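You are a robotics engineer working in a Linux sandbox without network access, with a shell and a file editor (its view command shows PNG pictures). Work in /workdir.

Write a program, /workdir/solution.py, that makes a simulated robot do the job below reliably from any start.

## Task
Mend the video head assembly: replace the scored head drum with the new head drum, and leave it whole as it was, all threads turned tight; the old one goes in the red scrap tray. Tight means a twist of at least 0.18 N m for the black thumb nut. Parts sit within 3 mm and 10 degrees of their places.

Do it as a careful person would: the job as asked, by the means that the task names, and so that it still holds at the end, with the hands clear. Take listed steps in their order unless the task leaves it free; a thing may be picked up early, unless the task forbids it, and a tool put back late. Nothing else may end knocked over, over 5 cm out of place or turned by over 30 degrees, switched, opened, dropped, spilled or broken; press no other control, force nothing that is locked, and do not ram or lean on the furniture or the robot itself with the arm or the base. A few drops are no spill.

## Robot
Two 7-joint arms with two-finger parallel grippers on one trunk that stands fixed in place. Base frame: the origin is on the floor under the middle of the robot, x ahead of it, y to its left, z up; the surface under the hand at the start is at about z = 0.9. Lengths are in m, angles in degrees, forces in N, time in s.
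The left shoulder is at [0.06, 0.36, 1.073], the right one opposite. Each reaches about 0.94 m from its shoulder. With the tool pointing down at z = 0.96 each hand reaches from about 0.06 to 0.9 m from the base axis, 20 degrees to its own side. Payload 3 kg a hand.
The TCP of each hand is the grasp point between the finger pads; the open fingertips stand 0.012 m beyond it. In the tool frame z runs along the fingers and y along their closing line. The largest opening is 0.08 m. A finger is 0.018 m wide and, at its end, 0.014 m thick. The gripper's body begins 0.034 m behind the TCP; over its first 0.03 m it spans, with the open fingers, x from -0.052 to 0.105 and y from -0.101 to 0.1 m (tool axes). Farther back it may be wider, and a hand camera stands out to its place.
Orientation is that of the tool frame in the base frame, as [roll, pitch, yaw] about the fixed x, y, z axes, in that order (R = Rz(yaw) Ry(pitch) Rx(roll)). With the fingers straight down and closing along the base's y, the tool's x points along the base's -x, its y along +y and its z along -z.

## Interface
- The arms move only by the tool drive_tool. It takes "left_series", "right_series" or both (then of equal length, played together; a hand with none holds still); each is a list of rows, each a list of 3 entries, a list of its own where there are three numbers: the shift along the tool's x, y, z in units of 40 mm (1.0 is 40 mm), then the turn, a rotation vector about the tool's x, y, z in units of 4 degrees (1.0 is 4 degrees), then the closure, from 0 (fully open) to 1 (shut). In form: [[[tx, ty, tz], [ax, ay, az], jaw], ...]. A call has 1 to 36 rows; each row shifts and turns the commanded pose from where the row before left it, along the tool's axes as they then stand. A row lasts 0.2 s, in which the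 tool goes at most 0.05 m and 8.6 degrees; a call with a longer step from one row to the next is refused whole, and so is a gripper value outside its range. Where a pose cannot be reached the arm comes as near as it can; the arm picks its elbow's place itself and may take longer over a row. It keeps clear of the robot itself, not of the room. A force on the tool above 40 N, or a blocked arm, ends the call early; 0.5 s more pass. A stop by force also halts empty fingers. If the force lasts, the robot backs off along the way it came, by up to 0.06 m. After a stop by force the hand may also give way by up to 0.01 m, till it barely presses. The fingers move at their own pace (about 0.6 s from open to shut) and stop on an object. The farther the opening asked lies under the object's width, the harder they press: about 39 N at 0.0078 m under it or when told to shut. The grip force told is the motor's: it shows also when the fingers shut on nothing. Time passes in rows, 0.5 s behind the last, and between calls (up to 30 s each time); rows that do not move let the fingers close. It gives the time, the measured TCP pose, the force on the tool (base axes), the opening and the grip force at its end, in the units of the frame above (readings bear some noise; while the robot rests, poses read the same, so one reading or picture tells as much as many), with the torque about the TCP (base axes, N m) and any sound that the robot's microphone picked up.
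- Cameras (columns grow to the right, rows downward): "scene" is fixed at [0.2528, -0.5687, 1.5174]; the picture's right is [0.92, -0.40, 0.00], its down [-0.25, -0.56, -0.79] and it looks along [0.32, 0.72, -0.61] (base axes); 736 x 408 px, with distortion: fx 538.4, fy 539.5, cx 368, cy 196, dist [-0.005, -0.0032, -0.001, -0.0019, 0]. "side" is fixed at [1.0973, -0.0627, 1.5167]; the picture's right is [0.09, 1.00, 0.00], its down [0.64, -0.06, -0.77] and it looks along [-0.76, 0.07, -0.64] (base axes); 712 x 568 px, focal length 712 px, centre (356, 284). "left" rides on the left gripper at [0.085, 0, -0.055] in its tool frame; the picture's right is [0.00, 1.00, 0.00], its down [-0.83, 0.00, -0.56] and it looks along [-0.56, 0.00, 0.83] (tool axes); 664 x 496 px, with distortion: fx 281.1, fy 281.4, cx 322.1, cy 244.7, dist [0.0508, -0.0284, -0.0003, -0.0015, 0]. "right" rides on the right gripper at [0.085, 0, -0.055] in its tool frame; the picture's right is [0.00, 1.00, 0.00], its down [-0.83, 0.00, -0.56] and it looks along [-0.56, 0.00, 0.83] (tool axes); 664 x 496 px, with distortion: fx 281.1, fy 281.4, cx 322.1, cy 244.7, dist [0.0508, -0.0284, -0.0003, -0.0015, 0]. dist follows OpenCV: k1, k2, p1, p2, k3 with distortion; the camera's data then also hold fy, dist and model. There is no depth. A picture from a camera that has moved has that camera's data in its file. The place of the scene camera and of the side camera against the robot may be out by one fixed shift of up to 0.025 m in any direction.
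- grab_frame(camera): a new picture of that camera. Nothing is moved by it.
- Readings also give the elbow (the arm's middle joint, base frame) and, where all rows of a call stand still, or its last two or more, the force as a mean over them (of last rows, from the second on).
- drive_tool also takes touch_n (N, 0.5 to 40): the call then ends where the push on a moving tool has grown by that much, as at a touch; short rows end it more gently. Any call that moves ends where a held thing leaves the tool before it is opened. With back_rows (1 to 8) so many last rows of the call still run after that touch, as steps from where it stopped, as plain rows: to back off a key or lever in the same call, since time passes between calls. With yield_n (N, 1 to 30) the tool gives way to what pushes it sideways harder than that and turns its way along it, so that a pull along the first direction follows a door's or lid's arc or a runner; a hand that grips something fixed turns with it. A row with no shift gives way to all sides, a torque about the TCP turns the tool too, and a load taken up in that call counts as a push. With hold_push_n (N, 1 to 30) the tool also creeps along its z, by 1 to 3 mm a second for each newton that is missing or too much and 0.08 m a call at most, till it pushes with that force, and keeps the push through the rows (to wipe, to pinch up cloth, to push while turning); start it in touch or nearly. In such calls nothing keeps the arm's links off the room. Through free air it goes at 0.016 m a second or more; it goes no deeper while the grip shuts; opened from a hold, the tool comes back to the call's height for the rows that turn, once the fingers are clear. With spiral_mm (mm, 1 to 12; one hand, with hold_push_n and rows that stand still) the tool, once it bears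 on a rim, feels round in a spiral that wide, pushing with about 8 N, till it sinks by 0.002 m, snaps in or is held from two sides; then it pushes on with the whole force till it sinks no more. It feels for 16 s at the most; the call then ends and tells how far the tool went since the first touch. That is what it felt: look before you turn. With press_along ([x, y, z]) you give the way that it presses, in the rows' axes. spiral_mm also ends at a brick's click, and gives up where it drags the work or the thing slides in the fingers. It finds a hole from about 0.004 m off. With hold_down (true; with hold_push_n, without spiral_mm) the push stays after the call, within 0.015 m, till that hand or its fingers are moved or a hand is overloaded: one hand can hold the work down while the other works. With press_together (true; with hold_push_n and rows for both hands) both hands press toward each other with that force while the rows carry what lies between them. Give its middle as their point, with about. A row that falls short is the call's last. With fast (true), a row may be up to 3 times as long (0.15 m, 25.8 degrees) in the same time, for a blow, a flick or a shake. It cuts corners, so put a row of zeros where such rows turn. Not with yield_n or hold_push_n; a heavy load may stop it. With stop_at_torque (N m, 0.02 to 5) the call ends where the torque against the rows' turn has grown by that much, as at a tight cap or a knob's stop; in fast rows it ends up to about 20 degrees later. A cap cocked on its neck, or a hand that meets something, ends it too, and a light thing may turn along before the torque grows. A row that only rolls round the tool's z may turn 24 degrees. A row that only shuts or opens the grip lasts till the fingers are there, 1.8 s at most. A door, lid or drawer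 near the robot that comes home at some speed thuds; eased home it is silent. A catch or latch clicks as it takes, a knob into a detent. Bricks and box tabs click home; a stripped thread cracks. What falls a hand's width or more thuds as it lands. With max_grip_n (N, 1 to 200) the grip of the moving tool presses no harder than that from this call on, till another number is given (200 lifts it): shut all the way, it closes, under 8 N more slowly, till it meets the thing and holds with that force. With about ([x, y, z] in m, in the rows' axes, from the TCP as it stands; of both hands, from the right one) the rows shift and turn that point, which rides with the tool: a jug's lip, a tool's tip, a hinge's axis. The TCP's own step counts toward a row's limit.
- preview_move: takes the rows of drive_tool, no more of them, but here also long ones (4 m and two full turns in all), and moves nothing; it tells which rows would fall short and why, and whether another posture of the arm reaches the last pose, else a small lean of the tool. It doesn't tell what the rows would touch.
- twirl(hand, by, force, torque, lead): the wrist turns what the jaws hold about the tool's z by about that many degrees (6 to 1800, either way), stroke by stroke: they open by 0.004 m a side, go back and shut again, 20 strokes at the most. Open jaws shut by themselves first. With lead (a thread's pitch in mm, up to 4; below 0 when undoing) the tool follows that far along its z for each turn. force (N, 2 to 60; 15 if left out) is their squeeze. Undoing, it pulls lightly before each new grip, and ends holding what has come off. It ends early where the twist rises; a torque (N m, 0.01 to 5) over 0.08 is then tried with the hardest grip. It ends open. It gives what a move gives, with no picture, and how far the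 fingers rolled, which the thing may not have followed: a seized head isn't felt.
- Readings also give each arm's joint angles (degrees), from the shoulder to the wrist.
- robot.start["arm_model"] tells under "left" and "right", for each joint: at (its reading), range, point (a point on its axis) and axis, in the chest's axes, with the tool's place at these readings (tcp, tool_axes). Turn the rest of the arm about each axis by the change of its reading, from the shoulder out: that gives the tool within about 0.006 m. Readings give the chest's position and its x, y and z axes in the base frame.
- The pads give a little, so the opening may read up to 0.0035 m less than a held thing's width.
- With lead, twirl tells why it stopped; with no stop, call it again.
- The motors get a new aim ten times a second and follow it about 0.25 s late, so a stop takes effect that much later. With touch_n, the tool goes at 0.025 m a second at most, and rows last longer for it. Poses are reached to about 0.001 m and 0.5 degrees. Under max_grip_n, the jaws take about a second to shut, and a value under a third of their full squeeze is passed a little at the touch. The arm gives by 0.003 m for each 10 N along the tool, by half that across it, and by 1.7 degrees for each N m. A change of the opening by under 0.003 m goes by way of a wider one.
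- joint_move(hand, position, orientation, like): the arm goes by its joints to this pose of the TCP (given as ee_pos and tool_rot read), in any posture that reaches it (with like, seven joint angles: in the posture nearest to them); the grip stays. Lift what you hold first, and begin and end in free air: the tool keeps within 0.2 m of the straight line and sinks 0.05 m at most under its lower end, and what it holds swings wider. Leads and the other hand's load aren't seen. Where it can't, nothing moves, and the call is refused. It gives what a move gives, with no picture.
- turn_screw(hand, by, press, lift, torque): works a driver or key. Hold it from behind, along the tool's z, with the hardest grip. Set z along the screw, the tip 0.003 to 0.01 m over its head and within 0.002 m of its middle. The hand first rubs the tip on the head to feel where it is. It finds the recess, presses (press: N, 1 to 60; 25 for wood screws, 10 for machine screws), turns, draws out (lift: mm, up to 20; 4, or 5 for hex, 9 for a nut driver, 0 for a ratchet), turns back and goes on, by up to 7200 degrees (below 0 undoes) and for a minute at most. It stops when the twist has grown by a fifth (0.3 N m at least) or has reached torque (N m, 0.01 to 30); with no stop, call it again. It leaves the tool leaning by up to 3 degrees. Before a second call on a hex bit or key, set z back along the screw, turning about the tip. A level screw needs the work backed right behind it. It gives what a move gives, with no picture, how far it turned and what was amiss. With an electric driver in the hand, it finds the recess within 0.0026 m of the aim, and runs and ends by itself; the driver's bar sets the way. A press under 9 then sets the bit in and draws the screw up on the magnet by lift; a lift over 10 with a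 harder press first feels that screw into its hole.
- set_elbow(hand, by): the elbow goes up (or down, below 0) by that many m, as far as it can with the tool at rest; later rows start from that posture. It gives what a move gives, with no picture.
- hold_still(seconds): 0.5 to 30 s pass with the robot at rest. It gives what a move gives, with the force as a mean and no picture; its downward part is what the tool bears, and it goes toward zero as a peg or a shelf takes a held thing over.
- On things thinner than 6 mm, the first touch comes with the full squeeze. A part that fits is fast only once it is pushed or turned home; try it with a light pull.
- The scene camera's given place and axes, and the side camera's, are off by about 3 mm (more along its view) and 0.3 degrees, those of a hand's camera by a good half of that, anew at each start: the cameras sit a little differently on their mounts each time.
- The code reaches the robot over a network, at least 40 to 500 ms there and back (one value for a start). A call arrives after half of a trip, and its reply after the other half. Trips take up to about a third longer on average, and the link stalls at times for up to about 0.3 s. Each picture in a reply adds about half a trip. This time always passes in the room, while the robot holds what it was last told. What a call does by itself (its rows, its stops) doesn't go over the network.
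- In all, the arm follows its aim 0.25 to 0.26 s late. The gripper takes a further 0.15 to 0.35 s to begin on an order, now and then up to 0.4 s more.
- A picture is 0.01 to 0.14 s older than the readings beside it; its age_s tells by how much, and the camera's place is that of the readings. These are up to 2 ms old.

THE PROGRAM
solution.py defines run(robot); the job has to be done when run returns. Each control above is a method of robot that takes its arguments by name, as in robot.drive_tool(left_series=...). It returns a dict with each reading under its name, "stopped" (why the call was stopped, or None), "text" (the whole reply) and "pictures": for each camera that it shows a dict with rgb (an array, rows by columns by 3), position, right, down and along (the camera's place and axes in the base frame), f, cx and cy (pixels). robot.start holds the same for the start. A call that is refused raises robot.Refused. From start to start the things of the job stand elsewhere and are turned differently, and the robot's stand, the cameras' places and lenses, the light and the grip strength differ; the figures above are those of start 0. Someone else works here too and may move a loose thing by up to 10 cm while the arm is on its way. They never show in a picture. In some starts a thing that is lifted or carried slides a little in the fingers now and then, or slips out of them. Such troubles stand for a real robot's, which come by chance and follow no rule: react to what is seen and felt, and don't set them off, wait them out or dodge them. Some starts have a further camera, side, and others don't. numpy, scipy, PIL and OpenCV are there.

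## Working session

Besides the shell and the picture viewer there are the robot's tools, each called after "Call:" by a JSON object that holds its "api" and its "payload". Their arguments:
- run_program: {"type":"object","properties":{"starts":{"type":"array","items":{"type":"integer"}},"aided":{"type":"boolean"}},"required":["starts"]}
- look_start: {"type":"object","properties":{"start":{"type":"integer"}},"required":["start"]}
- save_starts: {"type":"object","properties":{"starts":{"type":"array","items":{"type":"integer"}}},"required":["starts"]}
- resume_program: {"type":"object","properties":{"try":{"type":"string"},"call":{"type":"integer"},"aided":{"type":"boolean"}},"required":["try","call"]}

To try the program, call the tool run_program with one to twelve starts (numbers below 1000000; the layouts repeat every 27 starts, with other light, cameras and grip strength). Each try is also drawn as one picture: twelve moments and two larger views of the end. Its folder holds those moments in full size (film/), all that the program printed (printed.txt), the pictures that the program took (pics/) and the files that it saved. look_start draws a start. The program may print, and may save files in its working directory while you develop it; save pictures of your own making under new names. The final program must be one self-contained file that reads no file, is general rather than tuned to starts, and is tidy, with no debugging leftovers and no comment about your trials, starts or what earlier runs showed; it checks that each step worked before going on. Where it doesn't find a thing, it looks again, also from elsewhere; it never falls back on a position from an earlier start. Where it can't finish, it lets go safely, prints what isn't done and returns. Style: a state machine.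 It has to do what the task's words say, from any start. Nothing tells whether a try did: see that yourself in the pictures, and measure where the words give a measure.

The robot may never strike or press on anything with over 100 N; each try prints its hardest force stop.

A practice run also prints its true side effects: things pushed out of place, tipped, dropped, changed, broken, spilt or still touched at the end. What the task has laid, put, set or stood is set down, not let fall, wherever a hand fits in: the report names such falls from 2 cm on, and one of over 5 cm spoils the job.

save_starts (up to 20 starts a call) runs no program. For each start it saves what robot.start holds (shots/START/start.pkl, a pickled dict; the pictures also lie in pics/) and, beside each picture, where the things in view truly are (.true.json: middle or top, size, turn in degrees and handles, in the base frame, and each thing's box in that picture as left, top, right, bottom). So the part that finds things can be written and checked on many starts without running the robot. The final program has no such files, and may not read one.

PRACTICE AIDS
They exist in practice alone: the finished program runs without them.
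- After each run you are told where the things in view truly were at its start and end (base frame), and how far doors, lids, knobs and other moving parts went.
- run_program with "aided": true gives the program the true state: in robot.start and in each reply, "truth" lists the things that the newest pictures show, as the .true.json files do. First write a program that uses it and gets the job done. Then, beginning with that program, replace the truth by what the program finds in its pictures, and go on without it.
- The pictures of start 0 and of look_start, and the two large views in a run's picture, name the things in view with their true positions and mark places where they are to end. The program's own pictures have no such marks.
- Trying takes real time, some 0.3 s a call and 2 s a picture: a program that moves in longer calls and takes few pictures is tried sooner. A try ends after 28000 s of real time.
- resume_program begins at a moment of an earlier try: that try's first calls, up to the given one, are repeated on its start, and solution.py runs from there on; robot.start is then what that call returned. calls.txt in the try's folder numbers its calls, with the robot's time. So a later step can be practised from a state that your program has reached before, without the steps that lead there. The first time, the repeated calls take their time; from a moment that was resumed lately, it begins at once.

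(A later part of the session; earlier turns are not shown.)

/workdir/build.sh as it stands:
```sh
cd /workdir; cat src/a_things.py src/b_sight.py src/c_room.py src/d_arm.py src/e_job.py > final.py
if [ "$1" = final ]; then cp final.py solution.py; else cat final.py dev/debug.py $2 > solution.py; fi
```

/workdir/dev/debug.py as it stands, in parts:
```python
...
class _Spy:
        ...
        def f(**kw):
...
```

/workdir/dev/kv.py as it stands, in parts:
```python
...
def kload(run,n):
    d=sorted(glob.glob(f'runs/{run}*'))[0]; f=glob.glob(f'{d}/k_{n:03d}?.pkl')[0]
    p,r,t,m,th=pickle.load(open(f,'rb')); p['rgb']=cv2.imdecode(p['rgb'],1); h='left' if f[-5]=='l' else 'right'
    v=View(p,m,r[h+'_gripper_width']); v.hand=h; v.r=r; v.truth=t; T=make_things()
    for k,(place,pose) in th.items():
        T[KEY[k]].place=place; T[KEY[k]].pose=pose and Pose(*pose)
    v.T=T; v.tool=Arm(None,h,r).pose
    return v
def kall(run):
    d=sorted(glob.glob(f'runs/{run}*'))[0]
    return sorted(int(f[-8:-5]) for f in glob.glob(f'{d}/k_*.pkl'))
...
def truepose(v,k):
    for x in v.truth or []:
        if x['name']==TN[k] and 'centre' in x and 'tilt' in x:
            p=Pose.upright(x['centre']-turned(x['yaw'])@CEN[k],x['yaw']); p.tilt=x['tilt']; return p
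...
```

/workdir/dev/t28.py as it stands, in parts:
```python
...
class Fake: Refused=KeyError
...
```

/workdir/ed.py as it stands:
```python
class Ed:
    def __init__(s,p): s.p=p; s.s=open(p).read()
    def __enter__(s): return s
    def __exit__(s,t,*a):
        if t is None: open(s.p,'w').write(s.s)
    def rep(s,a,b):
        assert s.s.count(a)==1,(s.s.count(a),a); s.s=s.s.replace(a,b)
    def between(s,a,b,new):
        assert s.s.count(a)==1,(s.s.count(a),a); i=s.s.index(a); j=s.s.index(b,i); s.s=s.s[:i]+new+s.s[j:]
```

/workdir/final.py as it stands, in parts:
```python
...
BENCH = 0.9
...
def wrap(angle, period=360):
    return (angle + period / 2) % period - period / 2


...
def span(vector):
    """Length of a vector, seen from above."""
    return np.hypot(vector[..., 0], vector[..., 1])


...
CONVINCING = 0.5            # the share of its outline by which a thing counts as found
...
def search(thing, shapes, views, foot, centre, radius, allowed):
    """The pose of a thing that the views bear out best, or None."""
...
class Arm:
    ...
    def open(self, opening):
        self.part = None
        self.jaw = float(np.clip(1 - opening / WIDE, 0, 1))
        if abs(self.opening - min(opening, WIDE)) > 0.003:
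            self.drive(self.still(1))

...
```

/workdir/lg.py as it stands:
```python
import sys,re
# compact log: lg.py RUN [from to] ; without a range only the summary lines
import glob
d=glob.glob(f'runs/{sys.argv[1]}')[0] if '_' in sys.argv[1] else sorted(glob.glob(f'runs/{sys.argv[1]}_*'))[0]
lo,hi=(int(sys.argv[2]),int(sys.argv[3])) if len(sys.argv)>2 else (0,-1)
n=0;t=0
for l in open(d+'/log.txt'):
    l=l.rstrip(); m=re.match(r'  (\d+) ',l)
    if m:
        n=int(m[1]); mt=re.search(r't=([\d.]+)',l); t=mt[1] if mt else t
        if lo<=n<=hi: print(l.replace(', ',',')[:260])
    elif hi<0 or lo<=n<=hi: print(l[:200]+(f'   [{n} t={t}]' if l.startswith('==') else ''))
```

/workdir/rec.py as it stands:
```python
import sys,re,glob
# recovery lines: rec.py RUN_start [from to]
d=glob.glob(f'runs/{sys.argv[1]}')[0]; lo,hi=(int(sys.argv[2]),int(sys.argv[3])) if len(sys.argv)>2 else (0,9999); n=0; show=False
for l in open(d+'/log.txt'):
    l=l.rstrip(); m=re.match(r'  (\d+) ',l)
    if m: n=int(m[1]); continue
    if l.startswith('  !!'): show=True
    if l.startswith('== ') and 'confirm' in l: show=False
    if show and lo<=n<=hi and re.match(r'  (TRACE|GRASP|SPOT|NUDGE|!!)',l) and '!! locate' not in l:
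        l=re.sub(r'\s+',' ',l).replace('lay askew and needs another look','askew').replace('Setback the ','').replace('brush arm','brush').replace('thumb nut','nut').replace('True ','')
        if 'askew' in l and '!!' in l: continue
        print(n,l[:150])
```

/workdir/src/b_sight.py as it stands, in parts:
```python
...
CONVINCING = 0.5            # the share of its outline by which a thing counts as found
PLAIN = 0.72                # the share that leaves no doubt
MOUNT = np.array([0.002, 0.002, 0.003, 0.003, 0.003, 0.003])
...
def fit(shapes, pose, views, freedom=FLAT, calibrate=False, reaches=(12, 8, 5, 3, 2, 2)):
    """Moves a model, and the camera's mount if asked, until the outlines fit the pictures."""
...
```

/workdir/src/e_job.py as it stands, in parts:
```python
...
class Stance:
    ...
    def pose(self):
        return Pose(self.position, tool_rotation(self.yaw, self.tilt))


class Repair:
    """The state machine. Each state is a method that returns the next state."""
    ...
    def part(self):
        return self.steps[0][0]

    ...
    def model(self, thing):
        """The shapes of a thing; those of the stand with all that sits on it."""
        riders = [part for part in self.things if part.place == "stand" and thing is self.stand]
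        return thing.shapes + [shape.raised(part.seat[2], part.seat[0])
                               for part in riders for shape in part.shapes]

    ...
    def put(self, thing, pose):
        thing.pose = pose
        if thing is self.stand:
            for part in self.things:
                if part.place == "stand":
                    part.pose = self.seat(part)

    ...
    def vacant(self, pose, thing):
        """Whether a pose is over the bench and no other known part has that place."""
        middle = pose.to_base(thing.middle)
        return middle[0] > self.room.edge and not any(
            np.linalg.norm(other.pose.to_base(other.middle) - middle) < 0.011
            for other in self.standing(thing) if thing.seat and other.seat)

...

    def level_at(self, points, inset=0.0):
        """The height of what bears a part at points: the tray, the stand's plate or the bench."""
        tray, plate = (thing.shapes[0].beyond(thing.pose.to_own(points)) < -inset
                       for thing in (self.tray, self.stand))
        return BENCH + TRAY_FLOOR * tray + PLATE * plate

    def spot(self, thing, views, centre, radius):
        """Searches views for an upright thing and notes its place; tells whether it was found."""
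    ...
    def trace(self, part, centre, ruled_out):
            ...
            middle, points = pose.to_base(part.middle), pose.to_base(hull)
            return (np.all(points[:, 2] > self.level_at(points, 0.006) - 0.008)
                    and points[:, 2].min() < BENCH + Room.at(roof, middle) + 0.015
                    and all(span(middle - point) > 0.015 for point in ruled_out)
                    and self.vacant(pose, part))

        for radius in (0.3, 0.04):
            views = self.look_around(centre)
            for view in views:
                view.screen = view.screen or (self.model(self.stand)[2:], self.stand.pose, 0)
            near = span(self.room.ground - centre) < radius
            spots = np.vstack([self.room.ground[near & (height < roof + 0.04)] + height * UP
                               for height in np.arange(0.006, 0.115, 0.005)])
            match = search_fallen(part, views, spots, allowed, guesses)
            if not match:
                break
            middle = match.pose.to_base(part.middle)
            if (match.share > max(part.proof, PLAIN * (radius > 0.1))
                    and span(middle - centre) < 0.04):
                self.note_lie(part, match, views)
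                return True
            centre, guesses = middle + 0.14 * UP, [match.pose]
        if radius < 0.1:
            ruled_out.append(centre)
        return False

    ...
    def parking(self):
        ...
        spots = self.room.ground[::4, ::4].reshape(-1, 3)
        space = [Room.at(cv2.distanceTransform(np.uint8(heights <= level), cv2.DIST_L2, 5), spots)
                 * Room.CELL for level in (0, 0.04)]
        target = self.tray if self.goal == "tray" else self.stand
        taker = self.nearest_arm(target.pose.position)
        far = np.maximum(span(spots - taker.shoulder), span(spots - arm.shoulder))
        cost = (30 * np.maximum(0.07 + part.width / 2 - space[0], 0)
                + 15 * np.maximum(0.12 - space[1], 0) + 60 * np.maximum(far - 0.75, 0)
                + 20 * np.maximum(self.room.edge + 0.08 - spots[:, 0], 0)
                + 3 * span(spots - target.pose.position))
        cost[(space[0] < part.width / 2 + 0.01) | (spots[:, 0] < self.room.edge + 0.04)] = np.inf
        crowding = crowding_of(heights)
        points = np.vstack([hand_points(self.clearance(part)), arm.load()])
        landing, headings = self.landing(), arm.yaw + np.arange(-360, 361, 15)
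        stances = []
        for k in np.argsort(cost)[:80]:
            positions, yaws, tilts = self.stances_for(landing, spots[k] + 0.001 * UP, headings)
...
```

```bash
cd /workdir; python3 rec.py 034_start56 | tail -30; grep -n FALLEN runs/034_start56/log.txt | tail -20; ls runs/034_start56 runs/034_start56/film | head -40; cat dev/t31.py dev/kv.py dev/t30.py
```

```text
44  !! park: Setback INJECTED drop of the nut
58  TRACE nut bench askew=err=[ 0.1 0.8 -1.1] yaw=0.1 lean=88.7/90 at=[ 14.4 -82.1 11.9]
58  GRASP left [600.6 -50.4 916.7] yaw=-4 tilt=15 cost=4.21
64  SPOT left [621.6 162.4 919.9] yaw=56 tilt=-52 cost=3.01
77  TRACE nut bench askew=err=[ 0.5 0.1 -0.9] yaw=1.3 lean=90.8/90 at=[-190.7 -142.6 12.1]
77  GRASP left [625.3 161.3 915.7] yaw=-213 tilt=25 cost=1.53
83  SPOT left [ 617.3 -161.4 915.7] yaw=-153 tilt=-49 cost=3.46
103  TRACE nut bench askew=False err=[0.8 0.4 0. ] yaw=-103.2 lean=0.0/0 at=[113.6 -33. 8.6]
103  GRASP right [687.6 -67.5 981.5] yaw=19 tilt=0 cost=0.98
114  SPOT right [ 780.2 -143.9 916.2] yaw=19 tilt=-0 cost=2.41
121  GRASP right [687.6 -67.4 965.5] yaw=19 tilt=0 cost=0.56
138  GRASP left [833.1 61.4 915.5] yaw=-20 tilt=15 cost=2.60
145  !! pick_up: new drum has moved
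145  GRASP left [823.6 -1.3 915.5] yaw=-28 tilt=20 cost=2.12
155  SPOT left [620. 144.2 916. ] yaw=-88 tilt=20 cost=3.17
162  !! regrasp: new drum needs another grasp
162  GRASP left [620.8 145.9 915.5] yaw=-98 tilt=0 cost=0.02
175  !! install: Setback INJECTED drop of the new drum
190  TRACE new drum bench askew=err=[0.7 0.8 0. ] yaw=11.5 lean=180.0/180 at=[ -49.1 -103.8 8. ]
190  GRASP right [604.5 15.3 917.1] yaw=6 tilt=25 cost=4.26
200  SPOT right [ 614.7 -264.8 933. ] yaw=126 tilt=-65 cost=3.60
220  TRACE False new drum lost askew=err=[ -3.6 7. -20. ] yaw=0.1 lean=0.0/90 at=[211.4 3.9 8. ]
233  TRACE False new drum lost askew=err=[ -3.6 7. -20. ] yaw=0.1 lean=0.0/90 at=[211.4 3.9 8. ]
245  TRACE False new drum lost askew=err=[ -3.6 7. -20. ] yaw=0.1 lean=0.0/90 at=[211.4 3.9 8. ]
257  TRACE False new drum lost askew=err=[ -3.6 7. -20. ] yaw=0.1 lean=0.0/90 at=[211.4 3.9 8. ]
269  TRACE False new drum lost askew=err=[ -3.6 7. -20. ] yaw=0.1 lean=0.0/90 at=[211.4 3.9 8. ]
269  !! find: Unfinished the new drum is not to be found
72:  FALLEN 0.96/254 err=[-0.1  0.2 -1.2] yaw=-0.5 lean=89.3/90
79:  FALLEN 0.99/224 err=[ 0.1  0.8 -1.1] yaw=0.1 lean=88.7/90
106:  FALLEN 0.92/226 err=[ 0.5  0.1 -0.9] yaw=1.3 lean=90.8/90
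143:  FALLEN 1.00/204 err=[1.3 0.9 2.2] yaw=-110.2 lean=167.9/0
262:  FALLEN 1.00/411 err=[ 0.6  1.6 -0.6] yaw=102.5 lean=178.7/180
269:  FALLEN 0.95/411 err=[ 0.7  0.7 -0.1] yaw=11.7 lean=178.6/180
300:  FALLEN 0.75/429 err=[0.2 0.1 0.1] yaw=-0.7 lean=89.4/90
308:  FALLEN 0.72/429 err=[ 0.1 -0.   0.1] yaw=-0.7 lean=89.7/90
317:  FALLEN 0.60/411 err=[102.6  29.6  -4.7] yaw=122.9 lean=124.5/90
324:  FALLEN 0.52/411 err=[105.1  25.4  -2.4] yaw=143.1 lean=127.8/90
332:  FALLEN 0.68/274 err=[94.9 44.6 11.3] yaw=-6.6 lean=82.6/90
339:  FALLEN 0.60/411 err=[66.  27.9 13.9] yaw=58.8 lean=103.5/90
347:  FALLEN 0.65/274 err=[96.7 13.  11.3] yaw=119.9 lean=75.3/90
354:  FALLEN 0.58/411 err=[69.  10.7 19.8] yaw=64.1 lean=101.6/90
362:  FALLEN 0.59/274 err=[ 306.7 -226.4    5.7] yaw=-80.8 lean=87.9/90
369:  FALLEN None
runs/034_start56:
calls.txt
film
film.png
k_002l.pkl
k_003r.pkl
k_005l.pkl
k_006r.pkl
k_009l.pkl
k_011l.pkl
k_013l.pkl
k_016l.pkl
k_023l.pkl
k_028l.pkl
k_031l.pkl
k_048l.pkl
k_050l.pkl
k_052l.pkl
k_054l.pkl
k_056l.pkl
k_058l.pkl
k_073l.pkl
k_075l.pkl
k_077l.pkl
k_093r.pkl
k_095r.pkl
k_097r.pkl
k_099r.pkl
k_101r.pkl
k_103r.pkl
k_106r.pkl
k_116r.pkl
k_121r.pkl
k_125r.pkl
k_132r.pkl
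k_138r.pkl
k_145l.pkl
k_148l.pkl
k_151l.pkl
k_157l.pkl
# replay one search: t31.py RUN KEY N1 N2 N3
exec(open('dev/t30.py').read().split("if __name__")[0])
run,key=sys.argv[1:3]; ns=list(map(int,sys.argv[3:])); j,v=job_at(run,ns[-1]); p=getattr(j,key); p.place='lost'; j.steps=[(p,'bench')]
vs=[kload(run,n) for n in ns]; x=next(filter(None,(true_of(v,key) for v in vs))); print(x['centre'],x['tilt'],j.room.edge)
for v in vs: v.screen=(j.model(j.stand)[2:],j.stand.pose,0)
c=np.array(x['centre']); T=Pose(c+0.007*UP,np.diag([1.,-1,-1]))
m=fit(p.shapes,T,vs,LOOSE,reaches=(12,7,4,2)); print('from truth',m.share,m.shown,m.pose.position,m.pose.lean)
for v in vs: m=fit(p.shapes,T,[v]); print('  one',round(m.share,2),m.shown)
roof = Room.widened(j.room.heights(j.standing()), 0.03) + 0.04
near = span(j.room.ground - vs[0].tool.position) < 0.3
spots = np.vstack([j.room.ground[near & (h < roof)] + h * UP for h in np.arange(0.006, 0.115, 0.005)])
for s in patches(vs,spots,BLACK,0.0125): print(s*1000,np.linalg.norm(s-c)*1000)
tile([np.uint8(255*likeness(v,BLACK))[...,None].repeat(3,2) for v in vs],'v/a.png',3)
m=fit(p.shapes,T,vs,LOOSE,reaches=(12,7,4,2)); print('lowest',(m.pose.to_base(p.hull)[:,2].min()-BENCH)*1000, 'middle err',(m.pose.to_base(p.middle)-T.to_base(p.middle))*1000)
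for tol in (0.004,0.008):
    m=search_fallen(p,vs,spots,lambda pose:pose.to_base(p.hull)[:,2].min()>BENCH-tol and j.vacant(pose,p)); print(tol,m and (round(m.share,2),(m.pose.to_base(p.middle)-c)*1000,m.pose.lean))
import pickle,time,sys,glob,copy
exec(open('final.py').read())
np.set_printoptions(precision=1,suppress=True,linewidth=200)
src=open('dev/tv.py').read(); exec(src[src.index('def overlay'):])
KEY={'stand':'stand','scrap tray':'tray','new drum':'new','scored drum':'old','flywheel':'flywheel','thumb nut':'nut','brush arm':'brush'}
def kload(run,n):
    d=sorted(glob.glob(f'runs/{run}*'))[0]; f=glob.glob(f'{d}/k_{n:03d}?.pkl')[0]
    p,r,t,m,th=pickle.load(open(f,'rb')); p['rgb']=cv2.imdecode(p['rgb'],1); h='left' if f[-5]=='l' else 'right'
    v=View(p,m,r[h+'_gripper_width']); v.hand=h; v.r=r; v.truth=t; T=make_things()
    for k,(place,pose) in th.items():
        T[KEY[k]].place=place; T[KEY[k]].pose=pose and Pose(*pose)
    v.T=T; v.tool=Arm(None,h,r).pose
    return v
def kall(run):
    d=sorted(glob.glob(f'runs/{run}*'))[0]
    return sorted(int(f[-8:-5]) for f in glob.glob(f'{d}/k_*.pkl'))
def raw(run,ns,f='v/a.png',k=0.6,cols=3):
    tile([cv2.putText(cv2.resize(kload(run,n).picture['rgb'][...,::-1],None,fx=k,fy=k,interpolation=cv2.INTER_AREA),str(n),(5,18),0,0.6,(0,255,255),2) for n in ns],f,cols)
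TN={'stand':'video head stand','tray':'red scrap tray','new':'new head drum','old':'scored head drum','flywheel':'brass flywheel disc','nut':'black thumb nut','brush':'orange brush arm'}
CEN={'stand':[-0.003,0,0.046],'brush':[0.0235,0,0.01],'tray':[0,0,0.012],'nut':[0,0,0.007],'new':[0,0,.008],'old':[0,0,.008],'flywheel':[0,0,.006]}
def truepose(v,k):
    for x in v.truth or []:
        if x['name']==TN[k] and 'centre' in x and 'tilt' in x:
            p=Pose.upright(x['centre']-turned(x['yaw'])@CEN[k],x['yaw']); p.tilt=x['tilt']; return p
def wide(v): 
    w=View(v.picture,v.mount,v.r[v.hand+'_gripper_width']+0.014); return w
# plan for a part in the state of a logged look: t30.py RUN N KEY GOAL [askew]
exec(open('dev/t28.py').read().split("def one(c)")[0])
def job_at(run,n):
    v=kload(run,n); f=Fake(); f.start=v.r; j=Repair(f)
    for k,t in v.T.items():
        o=getattr(j,k); o.place,o.pose=t.place,t.pose
    for m in kall(run):
        if m<=n and (m<25 or m>n-60 or m%3==0): j.room.carve(kload(run,m))
    for t in (j.stand,j.tray): j.room.forget(t)
    j.room.find_edge(j.stand.pose.position); j.arm=[a for a in j.arms if a.name==v.hand][0]
    return j,v
if __name__=='__main__':
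    run,n,key,goal=sys.argv[1:5]; j,v=job_at(run,int(n)); p=getattr(j,key); p.place='bench'; p.askew=len(sys.argv)>5; j.steps=[(p,goal)]
    for r in range(3):
        g=j.grasp_for(p); a=j.arm=g.arm; setpose(a,g); a.readings[a.name+'_gripper_width']=p.width; j.note_hold(p)
        print(key,'askew',p.askew,a.name,g.position*1000,f'yaw={g.yaw:.0f} part yaw={p.pose.yaw:.0f} lean={p.pose.lean:.0f} tilt={g.tilt} c={g.cost:.1f}')
        if not p.askew and j.delivery(p,a,a.hold): print('delivers'); break
        s=j.parking(); q=s.pose.carrying(a.hold); a.part=None
        print('   park',s.position*1000,f'yaw={s.yaw:.0f} tilt={s.tilt:.0f} c={s.cost:.1f} lean={q.lean:.0f}')
        if q.lean>30: break
        p.pose=Pose.upright([*q.position[:2],BENCH],q.yaw); p.askew=False; p.place='bench'
```

```bash
cd /workdir; sed -n 290,312p runs/034_start56/log.txt | cut -c1-170; sed -n '/def overlay/,$p' dev/tv.py; cat > /tmp/a.py <<'E'
exec(open('dev/t30.py').read().split("if __name__")[0])
print([n for n in kall('034_start56') if 200<n<225])
raw('034_start56',[n for n in kall('034_start56') if 203<n<222],k=0.7)
E
python3 /tmp/a.py
```

```text
  206 t=654.0 drive right=4 p=[0.6012, -0.246, 0.9881] r=[179.9, -65.1, -53.8] F=[-0.4, 0.8, -0.3] w=0.0659 
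  !! park: Setback the new drum lay askew and needs another look
== find new drum
  207 t=655.4 drive right=1 p=[0.6011, -0.246, 0.988] r=[-180.0, -65.1, -53.9] F=[0.3, 0.0, 1.0] w=0.08 
  208 t=659.3 drive right=11 p=[0.6153, -0.2657, 1.0599] r=[179.9, -0.1, -80.2] F=[-0.7, 0.3, 0.3] w=0.08 
  209 look right
  210 t=664.1 drive right=13 p=[0.6155, -0.266, 1.0603] r=[180.0, 0.0, -170.4] F=[0.2, 0.0, 0.4] w=0.08 
  211 look right
  212 t=668.1 drive right=12 p=[0.6156, -0.2665, 1.0602] r=[179.8, 0.0, 99.4] F=[0.6, 0.5, 0.7] w=0.08 
  213 look right
  FALLEN 0.75/429 err=[0.2 0.1 0.1] yaw=-0.7 lean=89.4/90
  214 t=680.5 drive right=1 p=[0.6158, -0.2667, 1.0682] r=[179.8, 0.0, 99.6] F=[0.1, -0.3, -0.1] w=0.08 
  215 t=681.5 drive right=1 p=[0.6191, -0.2725, 1.0672] r=[-179.6, 0.1, 98.8] F=[0.3, -0.6, -1.0] w=0.08 
  216 look right
  217 t=685.6 drive right=13 p=[0.6191, -0.2725, 1.0688] r=[179.9, -0.2, -170.7] F=[0.6, -0.4, -0.1] w=0.08 
  218 look right
  219 t=689.7 drive right=12 p=[0.6191, -0.2724, 1.068] r=[-180.0, 0.0, -81.7] F=[0.0, 0.3, 0.8] w=0.08 
  220 look right
  FALLEN 0.72/429 err=[ 0.1 -0.   0.1] yaw=-0.7 lean=89.7/90
  TRACE False new drum lost askew=True err=[ -3.6   7.  -20. ] yaw=0.1 lean=0.0/90 at=[211.4   3.9   8. ]
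  221 t=701.4 drive right=3 p=[0.619, -0.2739, 1.1402] r=[-179.8, 0.1, -81.7] F=[0.2, -1.0, -0.8] w=0.08 
  222 t=702.4 drive right=1 p=[0.6158, -0.2654, 1.14] r=[-179.9, 0.1, -80.4] F=[-0.4, -0.4, 0.6] w=0.08 
  223 look right
def overlay(shapes,pose,view,k=3,pad=15):
    pts,n,px,ok=trace_edges(shapes,pose,view,2); m=view.project(pose.to_base(pts))
    lo=np.maximum(m.min(0)-pad,0).astype(int); hi=(m.max(0)+pad).astype(int)
    im=cv2.resize(view.picture['rgb'][lo[1]:hi[1],lo[0]:hi[0],::-1],None,fx=k,fy=k,interpolation=cv2.INTER_CUBIC)
    for a,b,o in zip(m,px,ok):
        cv2.circle(im,tuple(((a-lo+0.5)*k-0.5).round().astype(int)),1,(0,255,0) if o and np.linalg.norm(a-b)<1.3 else (0,0,255),-1)
    return im
def tile(ims,f,cols=3):
    H=max(i.shape[0] for i in ims); W=max(i.shape[1] for i in ims)
    ims=[cv2.copyMakeBorder(i,0,H-i.shape[0],0,W-i.shape[1],0) for i in ims]
    while len(ims)%cols: ims.append(np.zeros_like(ims[0]))
    cv2.imwrite(f,np.vstack([np.hstack(ims[i:i+cols]) for i in range(0,len(ims),cols)]))
[209, 211, 213, 216, 218, 220, 223]
```

View /workdir/v/a.png

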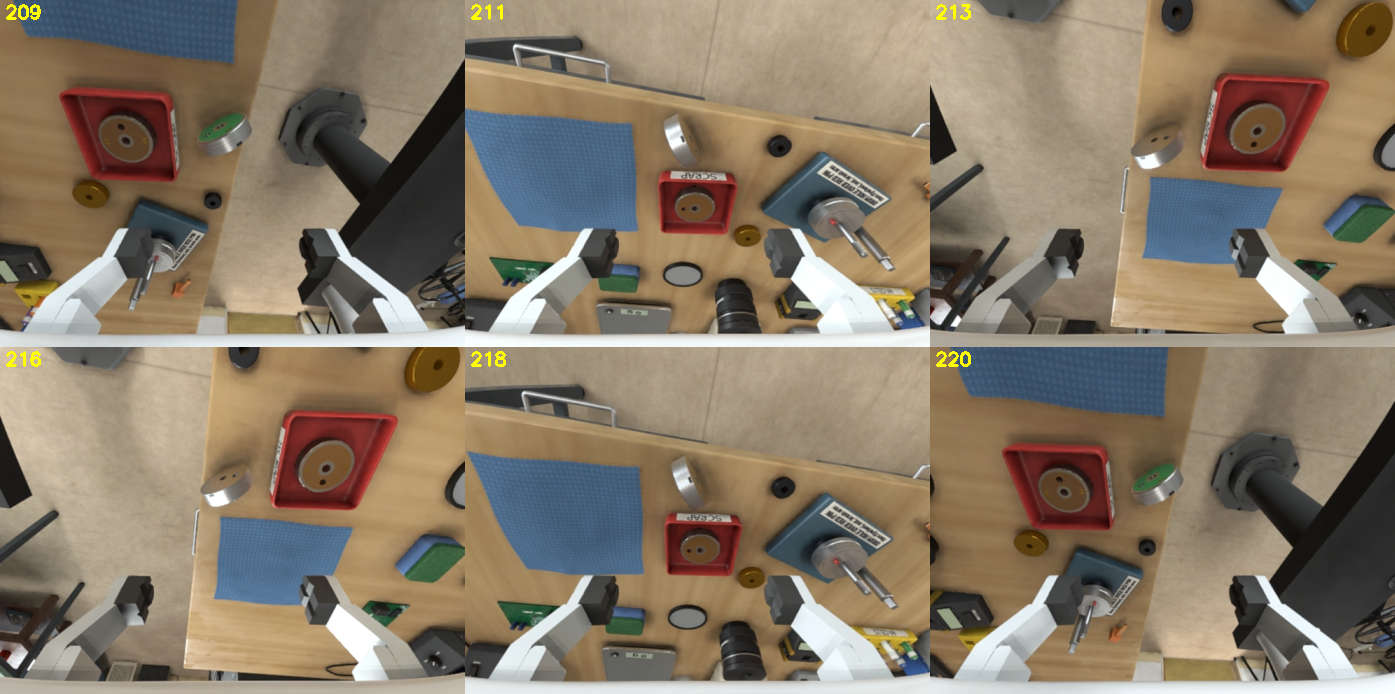

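```bash
cd /workdir; python3 lg.py 034_start63 141 158 | cut -c1-220; cat > /tmp/a.py <<'E'
exec(open('dev/t30.py').read().split("if __name__")[0])
raw('034_start63',[89,114,139,141,157,159],k=0.7)
E
python3 /tmp/a.py
```

```text
  141 look right
  FALLEN 0.99/465 err=[-0.2 -0.3 -0.4] yaw=123.2 lean=0.7/0
  TRACE True scored drum bench askew=True err=[-0.2 -0.3 -0.4] yaw=123.2 lean=0.7/0 at=[156.   74.1   7.6]
== pick_up scored drum   [141 t=490.8]
  GRASP right [ 741.1 -144.2  917.6] yaw=22 tilt=0 cost=19.11
  142 t=500.9 drive right=1 p=[0.7266,-0.1151,1.0601] r=[-179.8,-0.1,110.2] F=[-0.6,0.5,-0.2] w=0.0722
  143 t=504.6 drive right=15 p=[0.7408,-0.144,0.963] r=[-179.8,0.0,-158.1] F=[0.0,-0.1,0.3] w=0.0722
  144 t=505.4 drive right=1 p=[0.7409,-0.1442,0.9523] r=[179.7,-0.1,-158.0] F=[0.0,0.6,0.4] w=0.0722
  145 t=507.4 drive right=7 touch=5 p=[0.7413,-0.1444,0.9178] r=[-179.8,0.1,-158.6] F=[-0.6,0.0,0.7] w=0.0722
  146 t=512.9 drive right=1 max_g=30 p=[0.7413,-0.1444,0.9178] r=[-179.8,0.1,-158.6] F=[-0.1,0.1,-0.4] w=0.0568
  147 t=515.9 drive right=12 touch=15 p=[0.7408,-0.1437,0.9606] r=[-179.9,0.1,-158.6] F=[0.6,0.8,-2.1] w=0.0568
== park scored drum   [147 t=515.9]
  SPOT right [ 611.8 -185.4  919.3] yaw=-39 tilt=1 cost=1.64
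  148 t=518.8 drive right=9 p=[0.6116,-0.1866,0.9639] r=[179.8,0.8,141.5] F=[0.8,0.7,-2.4] w=0.0568
  149 t=521.0 drive right=8 touch=4 p=[0.6132,-0.1855,0.928] r=[179.8,0.8,141.6] F=[0.1,-0.6,-2.2] w=0.0568
  150 t=523.1 drive right=9 touch=3 p=[0.6113,-0.1855,0.9179] r=[-179.7,0.7,141.6] F=[0.0,-0.1,-0.1] w=0.0568 stopped in row 8 (right hand): the force on the tool changed by as much as was asked; the commanded pose now l
  151 t=525.0 drive right=1 p=[0.611,-0.1854,0.9181] r=[-179.5,0.8,141.6] F=[0.7,0.1,2.7] w=0.0658
  152 t=526.8 drive right=6 p=[0.611,-0.1849,0.9431] r=[179.7,0.8,141.6] F=[0.1,0.3,-0.6] w=0.0659
  153 t=528.2 drive right=4 p=[0.6113,-0.185,0.988] r=[-179.8,0.8,141.6] F=[0.3,0.2,-0.7] w=0.0659
  !! park: Setback the scored drum lay askew and needs another look
== find scored drum   [153 t=528.2]
  154 t=529.1 drive right=1 p=[0.6111,-0.1849,0.9883] r=[-179.9,0.8,141.6] F=[-0.3,-0.4,-0.1] w=0.0797
  155 t=530.4 drive right=3 p=[0.6115,-0.1856,1.0594] r=[-179.9,0.8,141.6] F=[1.0,0.1,-0.2] w=0.0797 heard: thud
  156 t=531.1 drive right=1 p=[0.6194,-0.1917,1.0598] r=[180.0,0.0,146.6] F=[0.0,0.4,-0.1] w=0.0797
  157 look right
  158 t=534.6 drive right=13 p=[0.6193,-0.1916,1.0601] r=[179.8,0.3,-123.2] F=[-0.1,-0.1,-0.2] w=0.0797
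```

View /workdir/v/a.png

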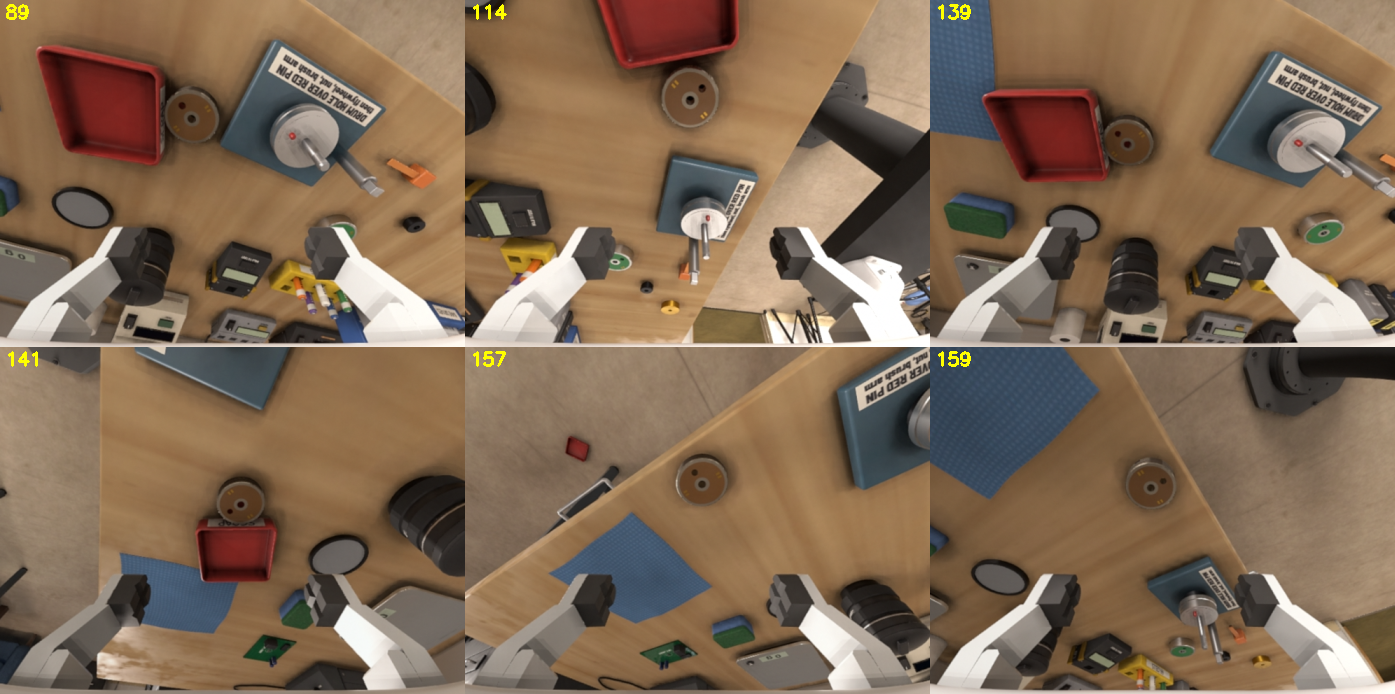

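```bash
cd /workdir; grep -h "max_g=30" runs/03[234]_start*/log.txt runs/020_*/log.txt | grep -o "w=0.0[0-9]*" | cut -c3-7 | sort | uniq -c | tr '\n' ';'; echo; grep -h "max_g=30" runs/03[234]_start*/log.txt runs/020_*/log.txt | grep -o "w=0.05[0-9]*" | sort | uniq -c | tr '\n' ';'
cat > /tmp/e.py <<'E'
from ed import Ed
with Ed('src/e_job.py') as e:
    e.rep('''            for view in views:
                view.screen = view.screen or''','''            for thing in (self.stand, self.tray):
                self.follow(thing, views)
            for view in views:
                view.screen = view.screen or''')
    e.rep('''            if (match.share > max(part.proof, PLAIN * (radius > 0.1))
                    and span(middle - centre) < 0.04):
''','''            expected = part.askew and span(middle - part.pose.position) < 0.025
            proof = min(part.proof, LIKELY) if expected else part.proof
            if match.share > max(proof, PLAIN * (radius > 0.1)) and span(middle - centre) < 0.04:
''')
    e.rep('''    def level_at(self, points''','''    def follow(self, thing, views):
        """Notes where the stand or the tray is now, if the views happen to show it."""
        match = fit(self.model(thing), thing.pose, views)
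        if match.share > PLAIN:
            self.put(thing, match.pose)
        elif match.shown > 100:
            self.spot(thing, views, thing.pose.position, 0.15)

    def level_at(self, points''')
    e.rep('''+ 20 * np.maximum(self.room.edge + 0.08 - spots[:, 0], 0)''','''+ (50 if part.askew else 20) * np.maximum(self.room.edge + 0.08 - spots[:, 0], 0)''')
with Ed('src/b_sight.py') as e:
    e.rep('''PLAIN = 0.72 ''','''LIKELY = 0.65               # the share that is enough where a fallen part is expected
PLAIN = 0.72 ''')
E
PYTHONPATH=. python3 /tmp/e.py; sh build.sh debug dev/x_drop2.py
cat > /tmp/a.py <<'E'
exec(open('dev/t30.py').read().split("if __name__")[0])
import re
for d in sorted(glob.glob('runs/034_*')):
    run=d[5:]; L=open(d+'/log.txt').read().split('\n'); looks=[]; cases=[]
    for l in L:
        m=re.match(r'  (\d+) look',l)
        if m: looks.append(int(m[1]))
        if l.startswith('  FALLEN'): cases.append(looks[-3:])
    for ns in cases[::2]:
        vs=[kload(run,n) for n in ns]; v=vs[-1]; f=Fake(); f.start=v.r; j=Repair(f)
        for k,t in v.T.items():
            o=getattr(j,k); o.place,o.pose=t.place,t.pose
        out=[]
        for k in ('stand','tray'):
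            t=getattr(j,k); tp=next(filter(None,(truepose(x,k) for x in vs)),None); b=t.pose
            m=fit(j.model(t),t.pose,vs); t0=time.time(); j.follow(t,vs)
            e=lambda p:f"{span(p.position-tp.position)*1000:.0f}/{abs(wrap(p.yaw-tp.yaw,t.period)):.0f}" if tp else f"?{span(p.position-b.position)*1000:.0f}"
            out.append(f"{k} {m.share:.2f}/{m.shown} {e(b)}->{e(t.pose)} {time.time()-t0:.1f}s")
        print(run,ns[-1],' | '.join(out))
E
python3 /tmp/a.py > /tmp/o.txt; wc -l /tmp/o.txt; grep -vE "stand [0-9./]+ [0-9]+/[0-9]+->[012]/[012] .* tray [0-9./]+ [0-9]+/[0-9]+->[012]/[012] " /tmp/o.txt
```

```text
     23 0.0;     11 0.000;      1 0.013;      1 0.014;     72 0.019;      4 0.02;      1 0.020;     78 0.024;     39 0.025;      1 0.027;     13 0.040;     52 0.041;      1 0.042;     17 0.053;     14 0.054;     66 0.055;      1 0.056;
      3 w=0.0536;      5 w=0.0538;      9 w=0.0539;      2 w=0.054;      1 w=0.0541;      2 w=0.0542;      4 w=0.0543;      1 w=0.0544;      3 w=0.0546;      1 w=0.0547;      3 w=0.0551;      6 w=0.0552;     14 w=0.0553;     14 w=0.0554;     10 w=0.0555;     10 w=0.0556;      8 w=0.0557;      1 w=0.0558;      1 w=0.0568;65 /tmp/o.txt
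034_start27 221 stand 0.77/1981 1/0->1/0 0.2s | tray 0.67/290 2/0->3/0 0.6s
034_start27 253 stand 0.90/1285 1/0->1/0 0.2s | tray 0.84/194 ?0->?8 0.0s
034_start42 174 stand 0.75/807 1/1->1/0 0.1s | tray 0.00/0 ?0->?0 0.0s
034_start42 246 stand 0.85/1654 2/0->1/0 0.2s | tray 0.53/297 ?0->?0 0.5s
034_start49 28 stand 0.86/1587 1/1->1/1 0.2s | tray 0.70/388 4/2->4/1 0.5s
034_start49 55 stand 0.76/175 1/1->3/2 0.2s | tray 0.00/0 ?0->?0 0.0s
034_start49 101 stand 0.73/1559 1/0->2/0 0.3s | tray 0.48/361 4/2->4/2 0.5s
034_start49 262 stand 0.71/1755 2/0->2/0 2.6s | tray 0.69/563 1/0->27/0 0.6s
034_start54 308 stand 0.86/2017 1/0->1/0 0.2s | tray 0.63/664 0/0->9/1 0.5s
034_start54 369 stand 0.94/1788 1/0->0/0 0.2s | tray 0.73/283 ?0->?3 0.0s
034_start56 77 stand 0.94/1327 1/0->1/0 0.2s | tray 0.62/185 ?0->?8 0.4s
034_start58 29 stand 0.88/1657 1/0->1/0 0.2s | tray 0.55/221 ?0->?0 0.4s
034_start58 75 stand 0.80/1680 1/0->1/0 0.2s | tray 0.60/257 ?0->?5 0.4s
034_start58 107 stand 0.83/1725 1/0->1/0 0.1s | tray 0.69/385 3/0->4/0 0.5s
034_start58 134 stand 0.89/1660 1/0->1/0 0.1s | tray 0.73/401 3/0->3/1 0.0s
034_start58 242 stand 0.80/1380 0/0->1/0 0.1s | tray 0.75/559 2/0->3/1 0.0s
034_start58 269 stand 1.00/166 0/0->3/1 0.1s | tray 0.95/40 ?0->?4 0.0s
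034_start59 31 stand 0.91/1579 1/0->0/0 0.3s | tray 0.92/190 ?0->?2 0.0s
034_start59 69 stand 0.95/79 1/0->2/1 0.2s | tray 0.00/10 ?0->?0 0.0s
034_start59 97 stand 0.76/1386 0/0->1/0 0.2s | tray 0.70/369 ?0->?1 0.5s
034_start59 147 stand 0.90/646 0/0->1/0 0.2s | tray 0.77/194 ?0->?1 0.0s
034_start59 313 stand 0.92/177 1/0->3/0 0.1s | tray 0.00/0 ?0->?0 0.0s
034_start59 336 stand 0.50/391 1/0->1/0 1.5s | tray 0.00/0 ?0->?0 0.0s
034_start59 365 stand 0.74/1185 1/0->0/1 0.2s | tray 0.98/121 ?0->?4 0.0s
034_start60 37 stand 0.89/1982 0/0->0/0 0.3s | tray 0.72/254 2/0->3/1 0.5s
034_start60 71 stand 0.93/1683 1/0->1/0 0.2s | tray 0.96/278 ?0->?2 0.0s
034_start62 65 stand 0.94/2129 1/0->1/0 0.2s | tray 0.62/554 11/0->11/0 0.5s
```

```bash
cd /workdir; cat > /tmp/e.py <<'E'
from ed import Ed
with Ed('src/e_job.py') as e:
    e.between('''        match = fit(self.model(thing), thing.pose, views)
        if match.share > PLAIN:
            self.put''','''    def level_at(self, points''','''        shapes = self.model(thing)
        match = fit(shapes, thing.pose, views)
        if match.shown < 200:
            return
        pose = match.share < PLAIN and search(thing, shapes, views, BENCH, thing.pose.position, 0.15,
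                                              lambda pose: self.vacant(pose, thing))
        if pose:
            match = max(match, fit(shapes, pose, views), key=lambda match: match.support)
        if match.share > CONVINCING:
            self.put(thing, match.pose)

''')
E
PYTHONPATH=. python3 /tmp/e.py; sh build.sh debug dev/x_drop2.py; sed -i 's/cases\[::2\]/cases/' /tmp/a.py;  python3 /tmp/a.py > /tmp/o.txt; wc -l /tmp/o.txt; grep -vE "stand [0-9./]+ [0-9]+/[0-9]+->[012]/[012] .* tray [0-9./]+ ([0-9]+/[0-9]+->[0123]/[012]|\?0->\?[0-3]) " /tmp/o.txt; grep start63 /tmp/o.txt
```

```text
123 /tmp/o.txt
034_start42 246 stand 0.85/1654 2/0->1/0 0.3s | tray 0.53/297 ?0->?4 0.6s
034_start49 34 stand 0.93/1829 1/1->1/0 0.3s | tray 0.94/152 4/2->4/2 0.0s
034_start49 101 stand 0.73/1559 1/0->2/0 0.2s | tray 0.48/361 4/2->4/2 0.5s
034_start49 107 stand 0.78/1649 1/0->2/1 0.2s | tray 0.48/359 4/2->4/2 0.5s
034_start54 178 stand 0.99/903 1/0->0/0 0.1s | tray 0.81/204 ?0->?4 0.0s
034_start58 29 stand 0.88/1657 1/0->1/0 0.2s | tray 0.55/221 ?0->?5 0.4s
034_start58 75 stand 0.80/1680 1/0->1/0 0.2s | tray 0.60/257 ?0->?5 0.5s
034_start58 248 stand 0.78/1115 0/0->0/0 0.1s | tray 0.74/242 2/0->4/1 0.0s
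034_start59 359 stand 0.85/1405 1/0->0/0 0.2s | tray 0.80/256 ?0->?4 0.0s
034_start59 384 stand 0.78/999 1/0->0/0 0.2s | tray 0.78/249 ?0->?4 0.0s
034_start61 297 stand 0.70/282 2/1->1/3 2.9s | tray 0.93/107 ?0->?0 0.0s
034_start62 65 stand 0.94/2129 1/0->1/0 0.3s | tray 0.62/554 11/0->12/0 0.7s
034_start63 91 stand 0.81/1233 0/0->1/0 0.1s | tray 0.29/663 32/5->0/0 0.7s
034_start63 104 stand 0.82/1107 0/0->1/0 0.1s | tray 0.30/759 32/5->1/0 0.7s
034_start63 116 stand 0.90/1327 0/0->1/0 0.1s | tray 0.18/718 68/12->0/0 0.7s
034_start63 129 stand 0.91/1025 0/0->1/0 0.1s | tray 0.15/768 68/12->1/1 0.6s
034_start63 141 stand 0.93/1028 0/0->1/0 0.1s | tray 0.07/768 93/11->0/1 0.7s
034_start63 161 stand 0.92/896 0/0->1/0 0.1s | tray 0.00/677 ?0->?0 0.5s
```

```bash
cd /workdir; cat build.sh; for f in src/*.py; do awk -v f=$f 'length>100{print f":"NR": "$0}' $f; done; python3 - <<'E'
import ast,re,collections
s=open('final.py').read(); t=ast.parse(s)
names=set()
for n in ast.walk(t):
    if isinstance(n,(ast.FunctionDef,ast.ClassDef)): names.add(n.name)
    if isinstance(n,ast.Name) and isinstance(n.ctx,ast.Store): names.add(n.id)
    if isinstance(n,ast.Attribute) and isinstance(n.ctx,ast.Store): names.add(n.attr)
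    if isinstance(n,ast.alias): names.add(n.asname or n.name)
print([n for n in names if len(re.findall(r'\b'+n+r'\b',s))<2])
for f in ast.walk(t):
    if isinstance(f,ast.FunctionDef):
        st={n.id for n in ast.walk(f) if isinstance(n,ast.Name) and isinstance(n.ctx,ast.Store)}|{a.arg for a in f.args.args}
        ld={n.id for n in ast.walk(f) if isinstance(n,ast.Name) and isinstance(n.ctx,ast.Load)}
        u=st-ld-{'_','self','cls'}
        if u: print(f.name,u)
E
```

```text
cd /workdir; cat src/a_things.py src/b_sight.py src/c_room.py src/d_arm.py src/e_job.py > final.py
if [ "$1" = final ]; then cp final.py solution.py; else cat final.py dev/debug.py $2 > solution.py; fi
src/a_things.py:91:             points.append(self.at + self.size[axis] * normal + np.outer(along, normal[::-1] * [-1, 1]))
src/b_sight.py:107:         points.append([[*corner, z] for z in np.arange(shape.low + 0.002, shape.high - 0.001, 0.001)])
src/b_sight.py:123:             alike = [other for other in shapes if other is not shape and other.colour == shape.colour
src/b_sight.py:242:     flat = np.where(seen[..., None], view.sample(view.colours, view.project(ground)), opponent(WOOD))
src/c_room.py:102:         return sum(weight * np.sum(height < Room.at(zone, points), axis=-1) for zone, weight in zones)
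src/e_job.py:256:             views.append(self.look_at(self.stand.pose.position, turn, OVERVIEW) if turn else self.look())
src/e_job.py:349:         pose = match.share < PLAIN and search(thing, shapes, views, BENCH, thing.pose.position, 0.15,
src/e_job.py:369:             pose = fit(thing.shapes, Pose(pose.position + TRAY_FLOOR * UP, pose.rotation), views).pose
src/e_job.py:422:         flat = max((fit(part.shapes, pose, views, reaches=(5, 3, 2)) for pose in (upright, upended)),
src/e_job.py:462:         if not stance or np.hypot(stance.yaw - self.arm.yaw, 2 * (stance.tilt - self.arm.tilt)) > 25:
src/e_job.py:474:         rows = [arm.rows([(np.array([x, y * arm.side, z]), yaw * arm.side, 0)]) for arm in self.arms]
src/e_job.py:537:         hull, hand = (part.pose.to_base(part.hull) - middle) @ tools, hand_points(self.clearance(part))
src/e_job.py:538:         tips, lowest = hand[hand[:, 2] > 0] @ tools.transpose(0, 2, 1), (hand @ tools[:, 2].T).min(0)
src/e_job.py:674:         best = np.argmin(arm.part.disarray(ups.T @ arm.hold.rotation) + 50 * np.maximum(load - hand, 0))
src/e_job.py:830:         arm.move(arm.within_reach(above, stance.yaw, stance.tilt), stance.yaw, stance.tilt, step=0.015)
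[]
```

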